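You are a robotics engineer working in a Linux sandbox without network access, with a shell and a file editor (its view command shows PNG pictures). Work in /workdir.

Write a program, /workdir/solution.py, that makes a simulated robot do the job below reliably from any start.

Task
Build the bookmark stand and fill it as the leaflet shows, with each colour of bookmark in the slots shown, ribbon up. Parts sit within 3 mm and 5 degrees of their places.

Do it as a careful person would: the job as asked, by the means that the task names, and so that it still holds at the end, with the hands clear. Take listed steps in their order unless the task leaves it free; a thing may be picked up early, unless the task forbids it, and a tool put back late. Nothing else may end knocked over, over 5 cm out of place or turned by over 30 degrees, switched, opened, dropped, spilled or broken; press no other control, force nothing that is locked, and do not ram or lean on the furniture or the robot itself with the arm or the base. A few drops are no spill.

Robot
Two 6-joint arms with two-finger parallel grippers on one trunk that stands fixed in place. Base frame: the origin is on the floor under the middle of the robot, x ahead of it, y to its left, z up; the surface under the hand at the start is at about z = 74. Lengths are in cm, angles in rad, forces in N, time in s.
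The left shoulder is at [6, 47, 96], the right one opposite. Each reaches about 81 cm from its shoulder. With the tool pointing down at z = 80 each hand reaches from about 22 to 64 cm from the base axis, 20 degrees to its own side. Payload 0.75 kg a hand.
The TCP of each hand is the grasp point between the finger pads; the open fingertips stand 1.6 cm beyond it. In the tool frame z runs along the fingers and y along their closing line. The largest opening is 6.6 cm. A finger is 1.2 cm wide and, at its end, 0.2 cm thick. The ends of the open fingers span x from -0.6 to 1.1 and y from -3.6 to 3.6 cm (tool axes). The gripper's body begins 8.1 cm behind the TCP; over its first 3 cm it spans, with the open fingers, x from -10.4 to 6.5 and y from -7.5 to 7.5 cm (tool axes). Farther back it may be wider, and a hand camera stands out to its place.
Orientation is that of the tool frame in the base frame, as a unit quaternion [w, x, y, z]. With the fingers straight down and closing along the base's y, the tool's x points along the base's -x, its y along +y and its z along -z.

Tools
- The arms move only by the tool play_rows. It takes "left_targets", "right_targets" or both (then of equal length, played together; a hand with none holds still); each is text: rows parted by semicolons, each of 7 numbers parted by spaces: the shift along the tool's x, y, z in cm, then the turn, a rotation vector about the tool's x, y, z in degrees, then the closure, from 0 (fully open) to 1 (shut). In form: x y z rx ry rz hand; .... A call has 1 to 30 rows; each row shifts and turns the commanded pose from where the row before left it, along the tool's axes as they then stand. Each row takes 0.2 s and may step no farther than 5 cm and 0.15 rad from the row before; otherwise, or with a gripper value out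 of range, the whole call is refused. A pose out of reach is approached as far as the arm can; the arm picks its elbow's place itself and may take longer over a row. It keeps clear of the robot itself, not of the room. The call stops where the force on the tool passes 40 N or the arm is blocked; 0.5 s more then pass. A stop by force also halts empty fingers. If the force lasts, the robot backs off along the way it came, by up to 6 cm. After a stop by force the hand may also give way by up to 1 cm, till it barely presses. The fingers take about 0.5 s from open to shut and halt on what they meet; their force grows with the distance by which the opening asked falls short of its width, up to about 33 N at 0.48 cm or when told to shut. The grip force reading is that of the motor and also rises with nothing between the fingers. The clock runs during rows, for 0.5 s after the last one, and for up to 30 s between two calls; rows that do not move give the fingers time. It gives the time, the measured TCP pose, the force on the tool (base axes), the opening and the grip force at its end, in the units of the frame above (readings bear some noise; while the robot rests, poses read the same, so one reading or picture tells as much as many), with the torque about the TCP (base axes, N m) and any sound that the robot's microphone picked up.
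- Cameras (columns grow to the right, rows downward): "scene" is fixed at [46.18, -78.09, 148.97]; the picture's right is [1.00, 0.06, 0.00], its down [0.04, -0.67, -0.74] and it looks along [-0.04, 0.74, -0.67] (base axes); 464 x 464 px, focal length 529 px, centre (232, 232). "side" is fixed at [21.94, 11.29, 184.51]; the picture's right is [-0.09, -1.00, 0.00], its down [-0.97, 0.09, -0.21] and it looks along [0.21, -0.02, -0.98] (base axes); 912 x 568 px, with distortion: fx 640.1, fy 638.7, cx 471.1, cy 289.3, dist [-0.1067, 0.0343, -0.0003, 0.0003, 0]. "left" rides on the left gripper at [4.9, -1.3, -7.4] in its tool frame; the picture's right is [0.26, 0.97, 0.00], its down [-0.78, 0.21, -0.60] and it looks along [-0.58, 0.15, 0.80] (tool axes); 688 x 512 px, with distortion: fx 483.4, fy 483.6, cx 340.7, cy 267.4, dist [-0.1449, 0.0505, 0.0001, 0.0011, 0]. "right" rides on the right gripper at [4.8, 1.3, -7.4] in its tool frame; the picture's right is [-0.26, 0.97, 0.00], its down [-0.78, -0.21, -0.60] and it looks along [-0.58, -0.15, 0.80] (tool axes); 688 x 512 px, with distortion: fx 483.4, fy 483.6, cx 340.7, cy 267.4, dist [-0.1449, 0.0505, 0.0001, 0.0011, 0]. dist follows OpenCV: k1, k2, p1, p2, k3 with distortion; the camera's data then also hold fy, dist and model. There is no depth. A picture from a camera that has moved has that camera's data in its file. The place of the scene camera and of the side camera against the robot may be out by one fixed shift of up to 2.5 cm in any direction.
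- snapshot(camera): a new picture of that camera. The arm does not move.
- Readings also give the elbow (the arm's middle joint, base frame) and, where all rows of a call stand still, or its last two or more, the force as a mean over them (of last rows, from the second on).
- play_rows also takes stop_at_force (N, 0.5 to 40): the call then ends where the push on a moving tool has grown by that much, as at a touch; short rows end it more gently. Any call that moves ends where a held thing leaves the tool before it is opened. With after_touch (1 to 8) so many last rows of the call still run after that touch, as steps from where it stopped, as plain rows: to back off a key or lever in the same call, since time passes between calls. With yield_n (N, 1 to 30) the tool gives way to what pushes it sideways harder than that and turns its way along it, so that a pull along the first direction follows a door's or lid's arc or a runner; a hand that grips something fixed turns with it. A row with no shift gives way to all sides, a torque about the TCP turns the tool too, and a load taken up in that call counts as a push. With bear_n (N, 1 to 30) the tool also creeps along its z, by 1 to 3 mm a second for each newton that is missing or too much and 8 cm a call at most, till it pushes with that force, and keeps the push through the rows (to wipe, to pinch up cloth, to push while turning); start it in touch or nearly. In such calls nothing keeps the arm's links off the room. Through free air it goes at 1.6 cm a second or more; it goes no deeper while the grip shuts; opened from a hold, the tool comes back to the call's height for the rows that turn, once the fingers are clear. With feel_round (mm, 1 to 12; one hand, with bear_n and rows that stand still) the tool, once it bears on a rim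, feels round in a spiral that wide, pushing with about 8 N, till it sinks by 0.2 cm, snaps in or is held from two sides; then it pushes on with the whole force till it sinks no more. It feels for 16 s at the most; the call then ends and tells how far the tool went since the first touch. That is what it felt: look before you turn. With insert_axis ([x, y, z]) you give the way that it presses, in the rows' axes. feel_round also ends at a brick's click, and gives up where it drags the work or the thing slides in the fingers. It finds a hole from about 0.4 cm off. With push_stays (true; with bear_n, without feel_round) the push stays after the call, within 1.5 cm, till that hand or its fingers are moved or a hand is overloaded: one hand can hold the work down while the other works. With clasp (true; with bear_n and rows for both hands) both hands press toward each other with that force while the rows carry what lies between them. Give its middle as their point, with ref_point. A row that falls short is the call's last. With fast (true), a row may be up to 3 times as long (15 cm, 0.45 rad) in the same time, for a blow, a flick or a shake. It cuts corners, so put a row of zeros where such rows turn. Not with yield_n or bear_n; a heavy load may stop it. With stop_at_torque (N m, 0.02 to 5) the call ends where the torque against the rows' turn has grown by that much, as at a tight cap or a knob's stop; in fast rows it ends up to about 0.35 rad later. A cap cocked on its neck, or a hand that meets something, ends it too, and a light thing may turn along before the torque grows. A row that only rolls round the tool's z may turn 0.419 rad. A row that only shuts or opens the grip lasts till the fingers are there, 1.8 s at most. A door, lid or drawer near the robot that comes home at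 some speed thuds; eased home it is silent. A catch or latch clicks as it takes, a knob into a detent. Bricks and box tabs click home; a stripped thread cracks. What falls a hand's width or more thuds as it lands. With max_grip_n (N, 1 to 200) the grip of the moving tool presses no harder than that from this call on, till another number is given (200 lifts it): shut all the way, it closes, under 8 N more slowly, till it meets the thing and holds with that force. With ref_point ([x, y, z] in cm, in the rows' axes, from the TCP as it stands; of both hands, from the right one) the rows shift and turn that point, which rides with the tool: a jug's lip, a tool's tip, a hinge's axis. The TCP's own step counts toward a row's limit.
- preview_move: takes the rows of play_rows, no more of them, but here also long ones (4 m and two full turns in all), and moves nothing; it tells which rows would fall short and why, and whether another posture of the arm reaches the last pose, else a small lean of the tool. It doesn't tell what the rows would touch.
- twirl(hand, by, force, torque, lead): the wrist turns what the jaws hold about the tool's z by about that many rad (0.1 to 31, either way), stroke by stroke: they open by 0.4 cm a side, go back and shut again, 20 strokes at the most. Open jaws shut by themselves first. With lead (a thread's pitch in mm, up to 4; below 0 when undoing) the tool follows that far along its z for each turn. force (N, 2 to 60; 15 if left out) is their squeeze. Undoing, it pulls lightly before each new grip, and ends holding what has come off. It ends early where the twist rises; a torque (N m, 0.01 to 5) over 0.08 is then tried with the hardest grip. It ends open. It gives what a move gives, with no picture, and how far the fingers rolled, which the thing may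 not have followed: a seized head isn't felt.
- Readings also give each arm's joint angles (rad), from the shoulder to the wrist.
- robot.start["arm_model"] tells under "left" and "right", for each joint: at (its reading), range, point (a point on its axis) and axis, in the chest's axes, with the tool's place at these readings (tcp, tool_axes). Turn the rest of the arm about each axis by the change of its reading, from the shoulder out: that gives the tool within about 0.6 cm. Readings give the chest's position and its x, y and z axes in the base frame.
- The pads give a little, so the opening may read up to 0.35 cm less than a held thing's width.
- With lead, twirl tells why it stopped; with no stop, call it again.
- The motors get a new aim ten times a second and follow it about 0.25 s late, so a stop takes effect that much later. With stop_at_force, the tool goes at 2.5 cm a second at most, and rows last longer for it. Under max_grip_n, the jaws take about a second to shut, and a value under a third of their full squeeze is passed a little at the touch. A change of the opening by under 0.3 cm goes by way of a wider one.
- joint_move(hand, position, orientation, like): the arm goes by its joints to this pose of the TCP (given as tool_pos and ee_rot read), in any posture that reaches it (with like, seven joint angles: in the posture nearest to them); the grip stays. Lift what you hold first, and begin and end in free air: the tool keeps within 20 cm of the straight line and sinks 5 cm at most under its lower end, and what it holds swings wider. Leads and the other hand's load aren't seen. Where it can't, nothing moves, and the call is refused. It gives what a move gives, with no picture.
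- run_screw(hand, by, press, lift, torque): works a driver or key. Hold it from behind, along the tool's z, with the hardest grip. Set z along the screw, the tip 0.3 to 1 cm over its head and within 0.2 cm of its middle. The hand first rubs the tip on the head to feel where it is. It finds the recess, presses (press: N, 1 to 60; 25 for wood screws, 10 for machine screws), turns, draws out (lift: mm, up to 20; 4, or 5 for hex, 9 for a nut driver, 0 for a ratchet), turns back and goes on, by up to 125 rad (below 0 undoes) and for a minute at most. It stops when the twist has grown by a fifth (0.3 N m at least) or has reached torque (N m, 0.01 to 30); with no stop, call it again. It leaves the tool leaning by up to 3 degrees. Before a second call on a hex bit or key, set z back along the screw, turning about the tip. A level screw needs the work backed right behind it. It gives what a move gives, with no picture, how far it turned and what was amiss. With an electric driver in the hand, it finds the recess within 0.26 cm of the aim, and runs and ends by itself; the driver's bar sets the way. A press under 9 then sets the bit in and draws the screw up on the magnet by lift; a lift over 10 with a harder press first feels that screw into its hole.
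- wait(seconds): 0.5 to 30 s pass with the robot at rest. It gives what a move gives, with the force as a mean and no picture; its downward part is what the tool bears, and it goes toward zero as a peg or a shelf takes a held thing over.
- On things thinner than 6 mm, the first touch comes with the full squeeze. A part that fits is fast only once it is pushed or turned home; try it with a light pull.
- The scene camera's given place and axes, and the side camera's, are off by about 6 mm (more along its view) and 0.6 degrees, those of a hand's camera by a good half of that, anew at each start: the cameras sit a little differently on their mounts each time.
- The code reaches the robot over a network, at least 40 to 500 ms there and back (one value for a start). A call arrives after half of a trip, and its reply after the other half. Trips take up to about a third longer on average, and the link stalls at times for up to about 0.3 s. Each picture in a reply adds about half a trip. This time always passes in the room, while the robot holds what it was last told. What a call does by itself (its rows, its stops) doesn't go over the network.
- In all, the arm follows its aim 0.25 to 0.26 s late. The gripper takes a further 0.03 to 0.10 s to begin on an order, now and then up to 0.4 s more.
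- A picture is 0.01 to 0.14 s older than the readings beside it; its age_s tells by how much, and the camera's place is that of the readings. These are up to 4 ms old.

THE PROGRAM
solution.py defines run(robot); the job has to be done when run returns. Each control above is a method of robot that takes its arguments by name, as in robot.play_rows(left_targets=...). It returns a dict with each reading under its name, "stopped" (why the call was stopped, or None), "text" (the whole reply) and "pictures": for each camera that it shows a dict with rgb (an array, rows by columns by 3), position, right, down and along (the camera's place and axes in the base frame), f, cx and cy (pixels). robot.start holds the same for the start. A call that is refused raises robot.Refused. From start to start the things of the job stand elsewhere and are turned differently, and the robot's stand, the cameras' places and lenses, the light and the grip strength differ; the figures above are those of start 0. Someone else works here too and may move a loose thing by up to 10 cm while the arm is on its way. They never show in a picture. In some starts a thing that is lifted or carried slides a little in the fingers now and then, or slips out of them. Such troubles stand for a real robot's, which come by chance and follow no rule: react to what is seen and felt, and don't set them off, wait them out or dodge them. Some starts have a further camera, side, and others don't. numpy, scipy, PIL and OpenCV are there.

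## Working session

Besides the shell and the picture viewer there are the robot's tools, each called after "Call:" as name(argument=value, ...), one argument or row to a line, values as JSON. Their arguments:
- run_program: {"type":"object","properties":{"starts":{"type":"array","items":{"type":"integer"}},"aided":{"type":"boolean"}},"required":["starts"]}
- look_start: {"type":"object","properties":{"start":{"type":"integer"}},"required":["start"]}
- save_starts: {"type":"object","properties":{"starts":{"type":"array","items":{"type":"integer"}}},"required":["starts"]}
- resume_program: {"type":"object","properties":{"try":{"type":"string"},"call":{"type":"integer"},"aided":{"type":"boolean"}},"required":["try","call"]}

Start 0 reads:
clock: 0.0
left_tool_pos: [32.18, 14.73, 105.86]
left_ee_rot: [-0.007, 0.001, 1.0, 0.009]
left_contact_force: [0.0, 0.6, 0.3]
left_wrist_torque: [-0.03, -0.01, 0.02]
left_opening: 6.6
left_finger_force: 0.1
left_joint angles: [0.89, 0.209, 0.0, 1.304, 0.0, 1.651, 0.887]
left_elbow: [13.62, 37.6, 124.1]
right_tool_pos: [37.41, -18.37, 101.24]
right_ee_rot: [-0.008, -0.003, 1.0, -0.008]
right_contact_force: [-0.4, 0.1, -0.1]
right_wrist_torque: [0.07, -0.02, 0.03]
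right_opening: 6.6
right_finger_force: 0.1
right_joint angles: [0.738, 0.244, 0.0, 1.407, 0.0, 1.511, 0.733]
right_elbow: [15.7, -38.21, 123.72]
chest position: [-0.0, -0.0, 96.0]
chest axes: [[1.0, 0.0004, 0.0], [-0.0004, 1.0, 0.0], [0.0, 0.0, 1.0]]
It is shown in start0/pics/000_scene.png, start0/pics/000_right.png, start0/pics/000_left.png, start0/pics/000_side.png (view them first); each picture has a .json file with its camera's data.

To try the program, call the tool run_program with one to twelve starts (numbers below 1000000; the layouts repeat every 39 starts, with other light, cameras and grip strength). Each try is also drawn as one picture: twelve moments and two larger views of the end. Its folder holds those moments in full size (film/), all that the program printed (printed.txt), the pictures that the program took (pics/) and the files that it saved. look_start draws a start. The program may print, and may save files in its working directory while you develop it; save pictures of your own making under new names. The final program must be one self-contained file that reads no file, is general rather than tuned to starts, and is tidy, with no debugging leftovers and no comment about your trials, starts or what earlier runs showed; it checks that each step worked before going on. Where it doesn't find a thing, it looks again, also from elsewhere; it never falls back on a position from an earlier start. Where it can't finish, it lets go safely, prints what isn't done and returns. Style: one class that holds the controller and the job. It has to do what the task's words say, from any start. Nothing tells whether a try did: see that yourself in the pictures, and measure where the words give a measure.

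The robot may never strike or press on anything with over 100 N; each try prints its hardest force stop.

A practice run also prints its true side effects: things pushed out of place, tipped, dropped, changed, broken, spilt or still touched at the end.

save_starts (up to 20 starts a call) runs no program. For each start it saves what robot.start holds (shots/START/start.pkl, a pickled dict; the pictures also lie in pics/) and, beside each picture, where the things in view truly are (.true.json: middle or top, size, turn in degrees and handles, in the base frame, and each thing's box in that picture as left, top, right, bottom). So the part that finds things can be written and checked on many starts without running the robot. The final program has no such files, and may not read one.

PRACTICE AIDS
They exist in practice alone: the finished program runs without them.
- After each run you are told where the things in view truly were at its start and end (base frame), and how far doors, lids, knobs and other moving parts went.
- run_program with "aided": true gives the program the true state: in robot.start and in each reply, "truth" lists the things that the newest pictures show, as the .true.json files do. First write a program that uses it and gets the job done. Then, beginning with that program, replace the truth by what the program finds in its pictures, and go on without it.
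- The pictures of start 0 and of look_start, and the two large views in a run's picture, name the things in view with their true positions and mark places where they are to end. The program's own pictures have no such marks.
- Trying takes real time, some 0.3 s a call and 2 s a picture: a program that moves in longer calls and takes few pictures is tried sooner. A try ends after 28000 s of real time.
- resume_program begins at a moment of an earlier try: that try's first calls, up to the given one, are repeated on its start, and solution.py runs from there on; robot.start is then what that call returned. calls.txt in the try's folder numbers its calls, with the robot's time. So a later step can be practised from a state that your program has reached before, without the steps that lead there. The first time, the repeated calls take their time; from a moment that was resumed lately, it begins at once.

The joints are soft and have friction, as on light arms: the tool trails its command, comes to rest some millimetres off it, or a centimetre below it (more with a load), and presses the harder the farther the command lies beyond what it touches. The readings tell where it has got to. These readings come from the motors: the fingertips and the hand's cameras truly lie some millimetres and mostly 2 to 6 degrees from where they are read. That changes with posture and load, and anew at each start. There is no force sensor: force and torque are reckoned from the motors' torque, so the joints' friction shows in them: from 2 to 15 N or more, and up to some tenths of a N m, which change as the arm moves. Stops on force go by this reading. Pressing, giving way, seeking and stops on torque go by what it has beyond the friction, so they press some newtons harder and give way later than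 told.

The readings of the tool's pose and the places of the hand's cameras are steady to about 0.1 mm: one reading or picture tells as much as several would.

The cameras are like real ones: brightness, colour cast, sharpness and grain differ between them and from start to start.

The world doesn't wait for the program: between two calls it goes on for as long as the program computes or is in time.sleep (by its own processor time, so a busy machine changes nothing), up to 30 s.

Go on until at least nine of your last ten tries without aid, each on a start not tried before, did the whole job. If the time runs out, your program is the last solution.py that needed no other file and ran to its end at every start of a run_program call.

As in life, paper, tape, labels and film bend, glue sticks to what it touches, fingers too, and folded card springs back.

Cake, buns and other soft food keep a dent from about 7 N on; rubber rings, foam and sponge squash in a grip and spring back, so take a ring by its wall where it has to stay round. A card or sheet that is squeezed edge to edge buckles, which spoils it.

```bash
cd /workdir; ls -laR . | head -50; for f in start0/pics/*.json; do echo $f; cat $f; echo; done; nproc; free -g; python3 --version
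```

```text
.:
total 16
drwxr-xr-x  4 agent agent 4096 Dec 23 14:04 .
drwxr-xr-x 22 root  root  4096 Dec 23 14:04 ..
drwxr-xr-x  2 agent agent 4096 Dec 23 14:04 pics
drwxr-xr-x  3 agent agent 4096 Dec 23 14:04 start0

./pics:
total 8
drwxr-xr-x 2 agent agent 4096 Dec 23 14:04 .
drwxr-xr-x 4 agent agent 4096 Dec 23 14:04 ..

./start0:
total 12
drwxr-xr-x 3 agent agent 4096 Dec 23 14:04 .
drwxr-xr-x 4 agent agent 4096 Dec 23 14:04 ..
drwxr-xr-x 2 agent agent 4096 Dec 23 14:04 pics

./start0/pics:
total 2092
drwxr-xr-x 2 agent agent   4096 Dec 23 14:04 .
drwxr-xr-x 3 agent agent   4096 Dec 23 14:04 ..
-rw-r--r-- 1 agent agent    272 Jan  1  1970 000_left.json
-rw-r--r-- 1 agent agent 498966 Jan  1  1970 000_left.png
-rw-r--r-- 1 agent agent    275 Jan  1  1970 000_right.json
-rw-r--r-- 1 agent agent 524840 Jan  1  1970 000_right.png
-rw-r--r-- 1 agent agent    194 Jan  1  1970 000_scene.json
-rw-r--r-- 1 agent agent 352516 Jan  1  1970 000_scene.png
-rw-r--r-- 1 agent agent    275 Jan  1  1970 000_side.json
-rw-r--r-- 1 agent agent 731335 Jan  1  1970 000_side.png
start0/pics/000_left.json
{"position": [27.38, 13.37, 113.16], "right": [-0.253, 0.9673, 0.0207], "down": [0.7845, 0.1926, 0.5894], "along": [0.5661, 0.1653, -0.8075], "f": 483.4, "cx": 340.7, "cy": 267.4, "fy": 483.6, "dist": [-0.1449, 0.0505, 0.0001, 0.0011, 0], "model": "radial", "age_s": 0.04}
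start0/pics/000_right.json
{"position": [32.64, -17.05, 108.6], "right": [0.2516, 0.9676, -0.0194], "down": [0.7863, -0.1926, 0.5871], "along": [0.5643, -0.163, -0.8093], "f": 483.4, "cx": 340.7, "cy": 267.4, "fy": 483.6, "dist": [-0.1449, 0.0505, 0.0001, 0.0011, 0], "model": "radial", "age_s": 0.041}
start0/pics/000_scene.json
{"position": [46.18, -78.09, 148.97], "right": [0.9983, 0.0576, 0.0], "down": [0.0388, -0.6719, -0.7396], "along": [-0.0426, 0.7384, -0.6731], "f": 528.8, "cx": 232.0, "cy": 232.0, "age_s": 0.1}
start0/pics/000_side.json
{"position": [21.94, 11.29, 184.51], "right": [-0.0885, -0.9961, 0.0], "down": [-0.9741, 0.0866, -0.2087], "along": [0.2079, -0.0185, -0.978], "f": 640.1, "cx": 471.1, "cy": 289.3, "fy": 638.7, "dist": [-0.1067, 0.0343, -0.0003, 0.0003, 0], "model": "radial", "age_s": 0.064}
2
               total        used        free      shared  buff/cache   available
Mem:               3           0           3           0           0           3
Swap:              0           0           0
Python 3.13.15
```

View /workdir/start0/pics/000_scene.png

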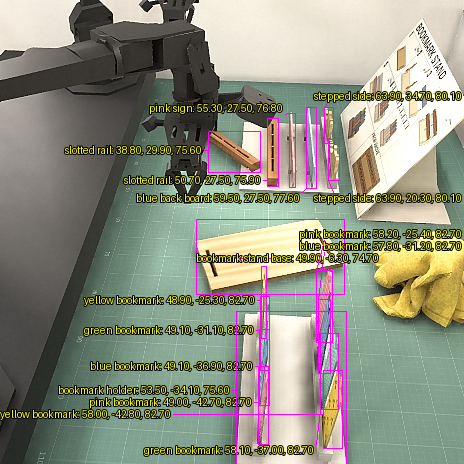

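View /workdir/start0/pics/000_right.png

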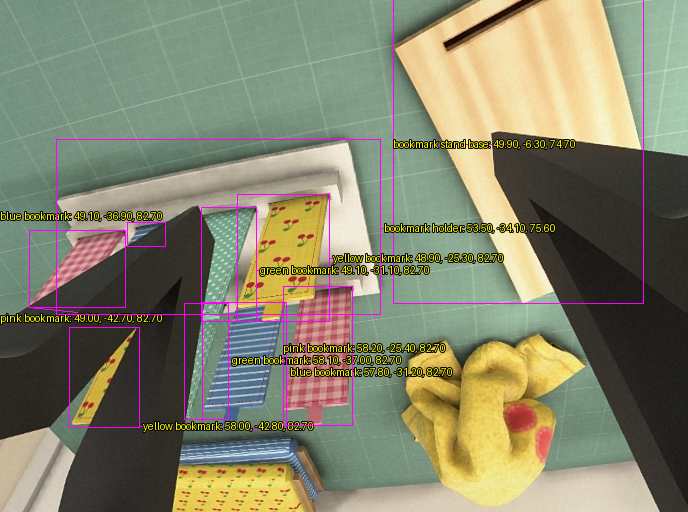

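View /workdir/start0/pics/000_left.png

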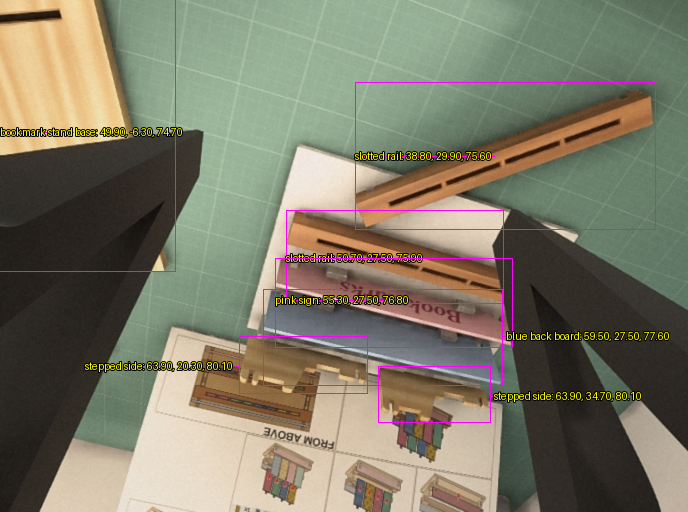

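View /workdir/start0/pics/000_side.png

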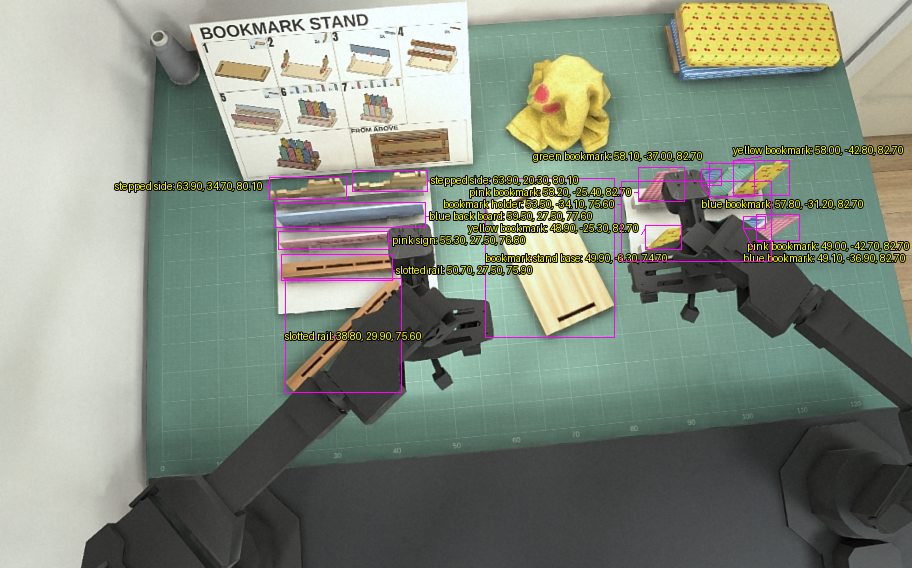

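Call:
save_starts(
  starts=[0,1,2,3,4,5,6,7,8,9,10,11,12,13,14,15,16,17,18,19],
)

```text
shots/0: start.pkl, pics/000_scene.true.json, pics/000_right.true.json, pics/000_left.true.json, pics/000_side.true.json
shots/1: start.pkl, pics/000_scene.true.json, pics/000_right.true.json, pics/000_left.true.json, pics/000_side.true.json
shots/2: start.pkl, pics/000_scene.true.json, pics/000_right.true.json, pics/000_left.true.json, pics/000_side.true.json
shots/3: start.pkl, pics/000_scene.true.json, pics/000_right.true.json, pics/000_left.true.json, pics/000_side.true.json
shots/4: start.pkl, pics/000_scene.true.json, pics/000_right.true.json, pics/000_left.true.json, pics/000_side.true.json
shots/5: start.pkl, pics/000_scene.true.json, pics/000_right.true.json, pics/000_left.true.json, pics/000_side.true.json
shots/6: start.pkl, pics/000_scene.true.json, pics/000_right.true.json, pics/000_left.true.json, pics/000_side.true.json
shots/7: start.pkl, pics/000_scene.true.json, pics/000_right.true.json, pics/000_left.true.json, pics/000_side.true.json
shots/8: start.pkl, pics/000_scene.true.json, pics/000_right.true.json, pics/000_left.true.json, pics/000_side.true.json
shots/9: start.pkl, pics/000_scene.true.json, pics/000_right.true.json, pics/000_left.true.json, pics/000_side.true.json
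shots/10: start.pkl, pics/000_scene.true.json, pics/000_right.true.json, pics/000_left.true.json, pics/000_side.true.json
shots/11: start.pkl, pics/000_scene.true.json, pics/000_right.true.json, pics/000_left.true.json, pics/000_side.true.json
shots/12: start.pkl, pics/000_scene.true.json, pics/000_right.true.json, pics/000_left.true.json, pics/000_side.true.json
shots/13: start.pkl, pics/000_scene.true.json, pics/000_right.true.json, pics/000_left.true.json, pics/000_side.true.json
shots/14: start.pkl, pics/000_scene.true.json, pics/000_right.true.json, pics/000_left.true.json, pics/000_side.true.json
shots/15: start.pkl, pics/000_scene.true.json, pics/000_right.true.json, pics/000_left.true.json, pics/000_side.true.json
shots/16: start.pkl, pics/000_scene.true.json, pics/000_right.true.json, pics/000_left.true.json, pics/000_side.true.json
shots/17: start.pkl, pics/000_scene.true.json, pics/000_right.true.json, pics/000_left.true.json, pics/000_side.true.json
shots/18: start.pkl, pics/000_scene.true.json, pics/000_right.true.json, pics/000_left.true.json, pics/000_side.true.json
shots/19: start.pkl, pics/000_scene.true.json, pics/000_right.true.json, pics/000_left.true.json, pics/000_side.true.json
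```

Call:
save_starts(
  starts=[20,21,22,23,24,25,26,27,28,29,30,31,32,33,34,35,36,37,38,39],
)

```text
shots/20: start.pkl, pics/000_scene.true.json, pics/000_right.true.json, pics/000_left.true.json, pics/000_side.true.json
shots/21: start.pkl, pics/000_scene.true.json, pics/000_right.true.json, pics/000_left.true.json, pics/000_side.true.json
shots/22: start.pkl, pics/000_scene.true.json, pics/000_right.true.json, pics/000_left.true.json, pics/000_side.true.json
shots/23: start.pkl, pics/000_scene.true.json, pics/000_right.true.json, pics/000_left.true.json, pics/000_side.true.json
shots/24: start.pkl, pics/000_scene.true.json, pics/000_right.true.json, pics/000_left.true.json, pics/000_side.true.json
shots/25: start.pkl, pics/000_scene.true.json, pics/000_right.true.json, pics/000_left.true.json, pics/000_side.true.json
shots/26: start.pkl, pics/000_scene.true.json, pics/000_right.true.json, pics/000_left.true.json, pics/000_side.true.json
shots/27: start.pkl, pics/000_scene.true.json, pics/000_right.true.json, pics/000_left.true.json, pics/000_side.true.json
shots/28: start.pkl, pics/000_scene.true.json, pics/000_right.true.json, pics/000_left.true.json, pics/000_side.true.json
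shots/29: start.pkl, pics/000_scene.true.json, pics/000_right.true.json, pics/000_left.true.json, pics/000_side.true.json
shots/30: start.pkl, pics/000_scene.true.json, pics/000_right.true.json, pics/000_left.true.json, pics/000_side.true.json
shots/31: start.pkl, pics/000_scene.true.json, pics/000_right.true.json, pics/000_left.true.json, pics/000_side.true.json
shots/32: start.pkl, pics/000_scene.true.json, pics/000_right.true.json, pics/000_left.true.json, pics/000_side.true.json
shots/33: start.pkl, pics/000_scene.true.json, pics/000_right.true.json, pics/000_left.true.json, pics/000_side.true.json
shots/34: start.pkl, pics/000_scene.true.json, pics/000_right.true.json, pics/000_left.true.json, pics/000_side.true.json
shots/35: start.pkl, pics/000_scene.true.json, pics/000_right.true.json, pics/000_left.true.json, pics/000_side.true.json
shots/36: start.pkl, pics/000_scene.true.json, pics/000_right.true.json, pics/000_left.true.json, pics/000_side.true.json
shots/37: start.pkl, pics/000_scene.true.json, pics/000_right.true.json, pics/000_left.true.json, pics/000_side.true.json
shots/38: start.pkl, pics/000_scene.true.json, pics/000_right.true.json, pics/000_left.true.json, pics/000_side.true.json
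shots/39: start.pkl, pics/000_scene.true.json, pics/000_right.true.json, pics/000_left.true.json, pics/000_side.true.json
```

```bash
cd /workdir; ls -la shots/0 shots/0/pics; cat shots/0/pics/000_side.true.json; echo; python3 -c "
import pickle,numpy as np
d=pickle.load(open('shots/0/start.pkl','rb'))
for k,v in d.items():
    if k=='pictures':
        for c,p in v.items(): print(c,{a:(b.shape if hasattr(b,'shape') else b) for a,b in p.items()})
    else: print(k,repr(v))
"; pip list 2>/dev/null
```

```text
shots/0:
total 4232
drwxr-xr-x  3 agent agent    4096 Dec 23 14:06 .
drwxr-xr-x 42 agent agent    4096 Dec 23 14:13 ..
drwxr-xr-x  2 agent agent    4096 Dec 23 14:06 pics
-rw-r--r--  1 agent agent 4318869 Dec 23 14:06 start.pkl

shots/0/pics:
total 2128
drwxr-xr-x 2 agent agent   4096 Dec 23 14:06 .
drwxr-xr-x 3 agent agent   4096 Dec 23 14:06 ..
-rw-r--r-- 1 agent agent    272 Jan  1  1970 000_left.json
-rw-r--r-- 1 agent agent 515577 Jan  1  1970 000_left.png
-rw-r--r-- 1 agent agent   2425 Jan  1  1970 000_left.true.json
-rw-r--r-- 1 agent agent    275 Jan  1  1970 000_right.json
-rw-r--r-- 1 agent agent 538172 Jan  1  1970 000_right.png
-rw-r--r-- 1 agent agent   2510 Jan  1  1970 000_right.true.json
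-rw-r--r-- 1 agent agent    194 Jan  1  1970 000_scene.json
-rw-r--r-- 1 agent agent 333879 Jan  1  1970 000_scene.png
-rw-r--r-- 1 agent agent   2687 Jan  1  1970 000_scene.true.json
-rw-r--r-- 1 agent agent    275 Jan  1  1970 000_side.json
-rw-r--r-- 1 agent agent 742550 Jan  1  1970 000_side.png
-rw-r--r-- 1 agent agent   2658 Jan  1  1970 000_side.true.json
{"time_s": 0.0, "things": [{"name": "bookmark stand base", "centre": [49.9, -6.3, 74.7], "size": [25.6, 13.0, 1.4], "yaw": -161.0, "tilt": 0, "foot_top_z": [74.0, 75.4], "box": [485, 178, 614, 337]}, {"name": "stepped side", "centre": [63.9, 34.7, 80.1], "size": [12.8, 0.6, 6.6], "yaw": -90.0, "tilt": 0, "foot_top_z": [76.7, 83.4], "box": [269, 177, 346, 199]}, {"name": "stepped side", "centre": [63.9, 20.3, 80.1], "size": [12.8, 0.6, 6.6], "yaw": -90.0, "tilt": 0, "foot_top_z": [76.7, 83.4], "box": [352, 170, 427, 191]}, {"name": "slotted rail", "centre": [38.8, 29.9, 75.6], "size": [25.2, 2.4, 2.2], "yaw": 130.0, "tilt": 3, "foot_top_z": [74.0, 77.3], "box": [285, 278, 401, 392]}, {"name": "slotted rail", "centre": [50.7, 27.5, 75.9], "size": [25.2, 2.4, 2.2], "yaw": -90.0, "tilt": 0, "foot_top_z": [74.8, 77.0], "box": [281, 254, 392, 280]}, {"name": "pink sign", "centre": [55.3, 27.5, 76.8], "size": [25.2, 0.4, 4.0], "yaw": -90.0, "tilt": 0, "foot_top_z": [74.8, 78.8], "box": [278, 231, 388, 249]}, {"name": "blue back board", "centre": [59.5, 27.5, 77.6], "size": [25.2, 0.4, 5.6], "yaw": -90.0, "tilt": 0, "foot_top_z": [74.8, 80.4], "box": [275, 202, 425, 227]}, {"name": "green bookmark", "centre": [58.1, -37.0, 82.7], "size": [4.5, 0.3, 15.4], "yaw": -91.0, "tilt": 1, "foot_top_z": [75.0, 90.4], "box": [709, 163, 754, 196]}, {"name": "pink bookmark", "centre": [49.0, -42.7, 82.7], "size": [4.5, 0.3, 15.4], "yaw":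 -91.0, "tilt": 1, "foot_top_z": [75.0, 90.4], "box": [756, 214, 799, 240]}, {"name": "yellow bookmark", "centre": [48.9, -25.3, 82.7], "size": [4.5, 0.3, 15.4], "yaw": -91.0, "tilt": 1, "foot_top_z": [75.0, 90.4], "box": [645, 225, 681, 249]}, {"name": "blue bookmark", "centre": [57.8, -31.2, 82.7], "size": [4.5, 0.3, 15.4], "yaw": -91.0, "tilt": 1, "foot_top_z": [75.0, 90.4], "box": [701, 169, 721, 185]}, {"name": "yellow bookmark", "centre": [58.0, -42.8, 82.7], "size": [4.5, 0.3, 15.4], "yaw": -91.0, "tilt": 1, "foot_top_z": [75.0, 90.4], "box": [733, 160, 789, 195]}, {"name": "blue bookmark", "centre": [49.1, -36.9, 82.7], "size": [4.5, 0.3, 15.4], "yaw": -91.0, "tilt": 1, "foot_top_z": [75.0, 90.4], "box": [743, 216, 765, 228]}, {"name": "green bookmark", "centre": [49.1, -31.1, 82.7], "size": [4.5, 0.3, 15.4], "yaw": -91.0, "tilt": 1, "foot_top_z": [75.0, 90.4]}, {"name": "pink bookmark", "centre": [58.2, -25.4, 82.7], "size": [4.5, 0.3, 15.4], "yaw": -91.0, "tilt": 1, "foot_top_z": [75.0, 90.4], "box": [638, 167, 684, 201]}, {"name": "bookmark holder", "centre": [53.5, -34.1, 75.6], "size": [26.0, 15.0, 3.2], "yaw": -91.0, "tilt": 0, "foot_top_z": [74.0, 77.2], "box": [621, 181, 771, 261]}]}
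stopped None
text 'clock: 0.0\nleft_tool_pos: [32.18, 14.73, 105.86]\nleft_ee_rot: [-0.007, 0.001, 1.0, 0.009]\nleft_contact_force: [0.0, 0.6, 0.3]\nleft_wrist_torque: [-0.03, -0.01, 0.02]\nleft_opening: 6.6\nleft_finger_force: 0.1\nleft_joint angles: [0.89, 0.209, 0.0, 1.304, 0.0, 1.651, 0.887]\nleft_elbow: [13.62, 37.6, 124.1]\nright_tool_pos: [37.41, -18.37, 101.24]\nright_ee_rot: [-0.008, -0.003, 1.0, -0.008]\nright_contact_force: [-0.4, 0.1, -0.1]\nright_wrist_torque: [0.07, -0.02, 0.03]\nright_opening: 6.6\nright_finger_force: 0.1\nright_joint angles: [0.738, 0.244, 0.0, 1.407, 0.0, 1.511, 0.733]\nright_elbow: [15.7, -38.21, 123.72]\nchest position: [-0.0, -0.0, 96.0]\nchest axes: [[1.0, 0.0004, 0.0], [-0.0004, 1.0, 0.0], [0.0, 0.0, 1.0]]'
clock 0.0
left_tool_pos [32.18, 14.73, 105.86]
left_ee_rot [-0.007, 0.001, 1.0, 0.009]
left_contact_force [0.0, 0.6, 0.3]
left_wrist_torque [-0.03, -0.01, 0.02]
left_opening 6.6
left_finger_force 0.1
left_joint angles [0.89, 0.209, 0.0, 1.304, 0.0, 1.651, 0.887]
left_elbow [13.62, 37.6, 124.1]
right_tool_pos [37.41, -18.37, 101.24]
right_ee_rot [-0.008, -0.003, 1.0, -0.008]
right_contact_force [-0.4, 0.1, -0.1]
right_wrist_torque [0.07, -0.02, 0.03]
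right_opening 6.6
right_finger_force 0.1
right_joint angles [0.738, 0.244, 0.0, 1.407, 0.0, 1.511, 0.733]
right_elbow [15.7, -38.21, 123.72]
chest position [-0.0, -0.0, 96.0]
chest axes [[1.0, 0.0004, 0.0], [-0.0004, 1.0, 0.0], [0.0, 0.0, 1.0]]
scene {'position': (3,), 'right': (3,), 'down': (3,), 'along': (3,), 'f': 528.8, 'cx': 232.0, 'cy': 232.0, 'age_s': 0.1, 'rgb': (464, 464, 3)}
right {'position': (3,), 'right': (3,), 'down': (3,), 'along': (3,), 'f': 483.4, 'cx': 340.7, 'cy': 267.4, 'fy': 483.6, 'dist': (5,), 'model': 'radial', 'age_s': 0.041, 'rgb': (512, 688, 3)}
left {'position': (3,), 'right': (3,), 'down': (3,), 'along': (3,), 'f': 483.4, 'cx': 340.7, 'cy': 267.4, 'fy': 483.6, 'dist': (5,), 'model': 'radial', 'age_s': 0.04, 'rgb': (512, 688, 3)}
side {'position': (3,), 'right': (3,), 'down': (3,), 'along': (3,), 'f': 640.1, 'cx': 471.1, 'cy': 289.3, 'fy': 638.7, 'dist': (5,), 'model': 'radial', 'age_s': 0.064, 'rgb': (568, 912, 3)}
arm_model {'left': {'at': [0.88977, 0.21014, 0.0, 1.30359, -0.00017, 1.65108, 0.8868], 'range': [[-3.05433, 3.05433], [-1.81514, 1.22173], [0.0, 0.0], [0.03491, 3.10669], [-3.05433, 3.05433], [-1.8326, 2.19911], [-3.05433, 3.05433]], 'point': [[6.0, 47.0, -4.81], [6.0, 47.0, 0.0], [6.0, 47.0, 0.0], [13.61, 37.62, 28.1], [26.18, 22.1, 29.24], [32.46, 14.35, 29.81], [32.31, 14.54, 19.34]], 'axis': [[0.0, 0.0, -1.0], [0.7769, 0.6296, 0.0], [0.0, 0.0, 0.0], [0.7769, 0.6296, 0.0], [-0.6286, 0.7756, -0.0571], [0.7769, 0.6296, 0.0002], [0.0143, -0.018, 0.9997]], 'slides': [False, False, False, False, False, False, False], 'tcp': [32.18, 14.71, 9.84], 'tool_axes': [[-0.9999, 0.0021, 0.0136], [0.0023, 0.9998, 0.018], [-0.0135, 0.018, -0.9997]]}, 'right': {'at': [0.73862, 0.24522, 0.0, 1.40743, 0.00017, 1.51198, 0.73269], 'range': [[-3.05433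, 3.05433], [-1.81514, 1.22173], [0.0, 0.0], [0.03491, 3.10669], [-3.05433, 3.05433], [-1.8326, 2.19911], [-3.05433, 3.05433]], 'point': [[6.0, -47.0, -4.8], [6.0, -47.0, 0.0], [6.0, -47.0, 0.0], [15.66, -38.21, 27.66], [30.39, -24.79, 26.02], [37.76, -18.08, 25.21], [37.58, -18.24, 14.74]], 'axis': [[0.0, 0.0, 1.0], [-0.6733, 0.7394, 0.0], [0.0, 0.0, 0.0], [-0.6733, 0.7394, 0.0], [0.7369, 0.6711, -0.0816], [-0.6733, 0.7394, 0.0002], [-0.0171, -0.0153, -0.9997]], 'slides': [False, False, False, False, False, False, False], 'tcp': [37.43, -18.38, 5.24], 'tool_axes': [[-0.9999, -0.0051, 0.0164], [-0.0053, 0.9999, -0.0152], [-0.0163, -0.0153, -0.9997]]}}
```

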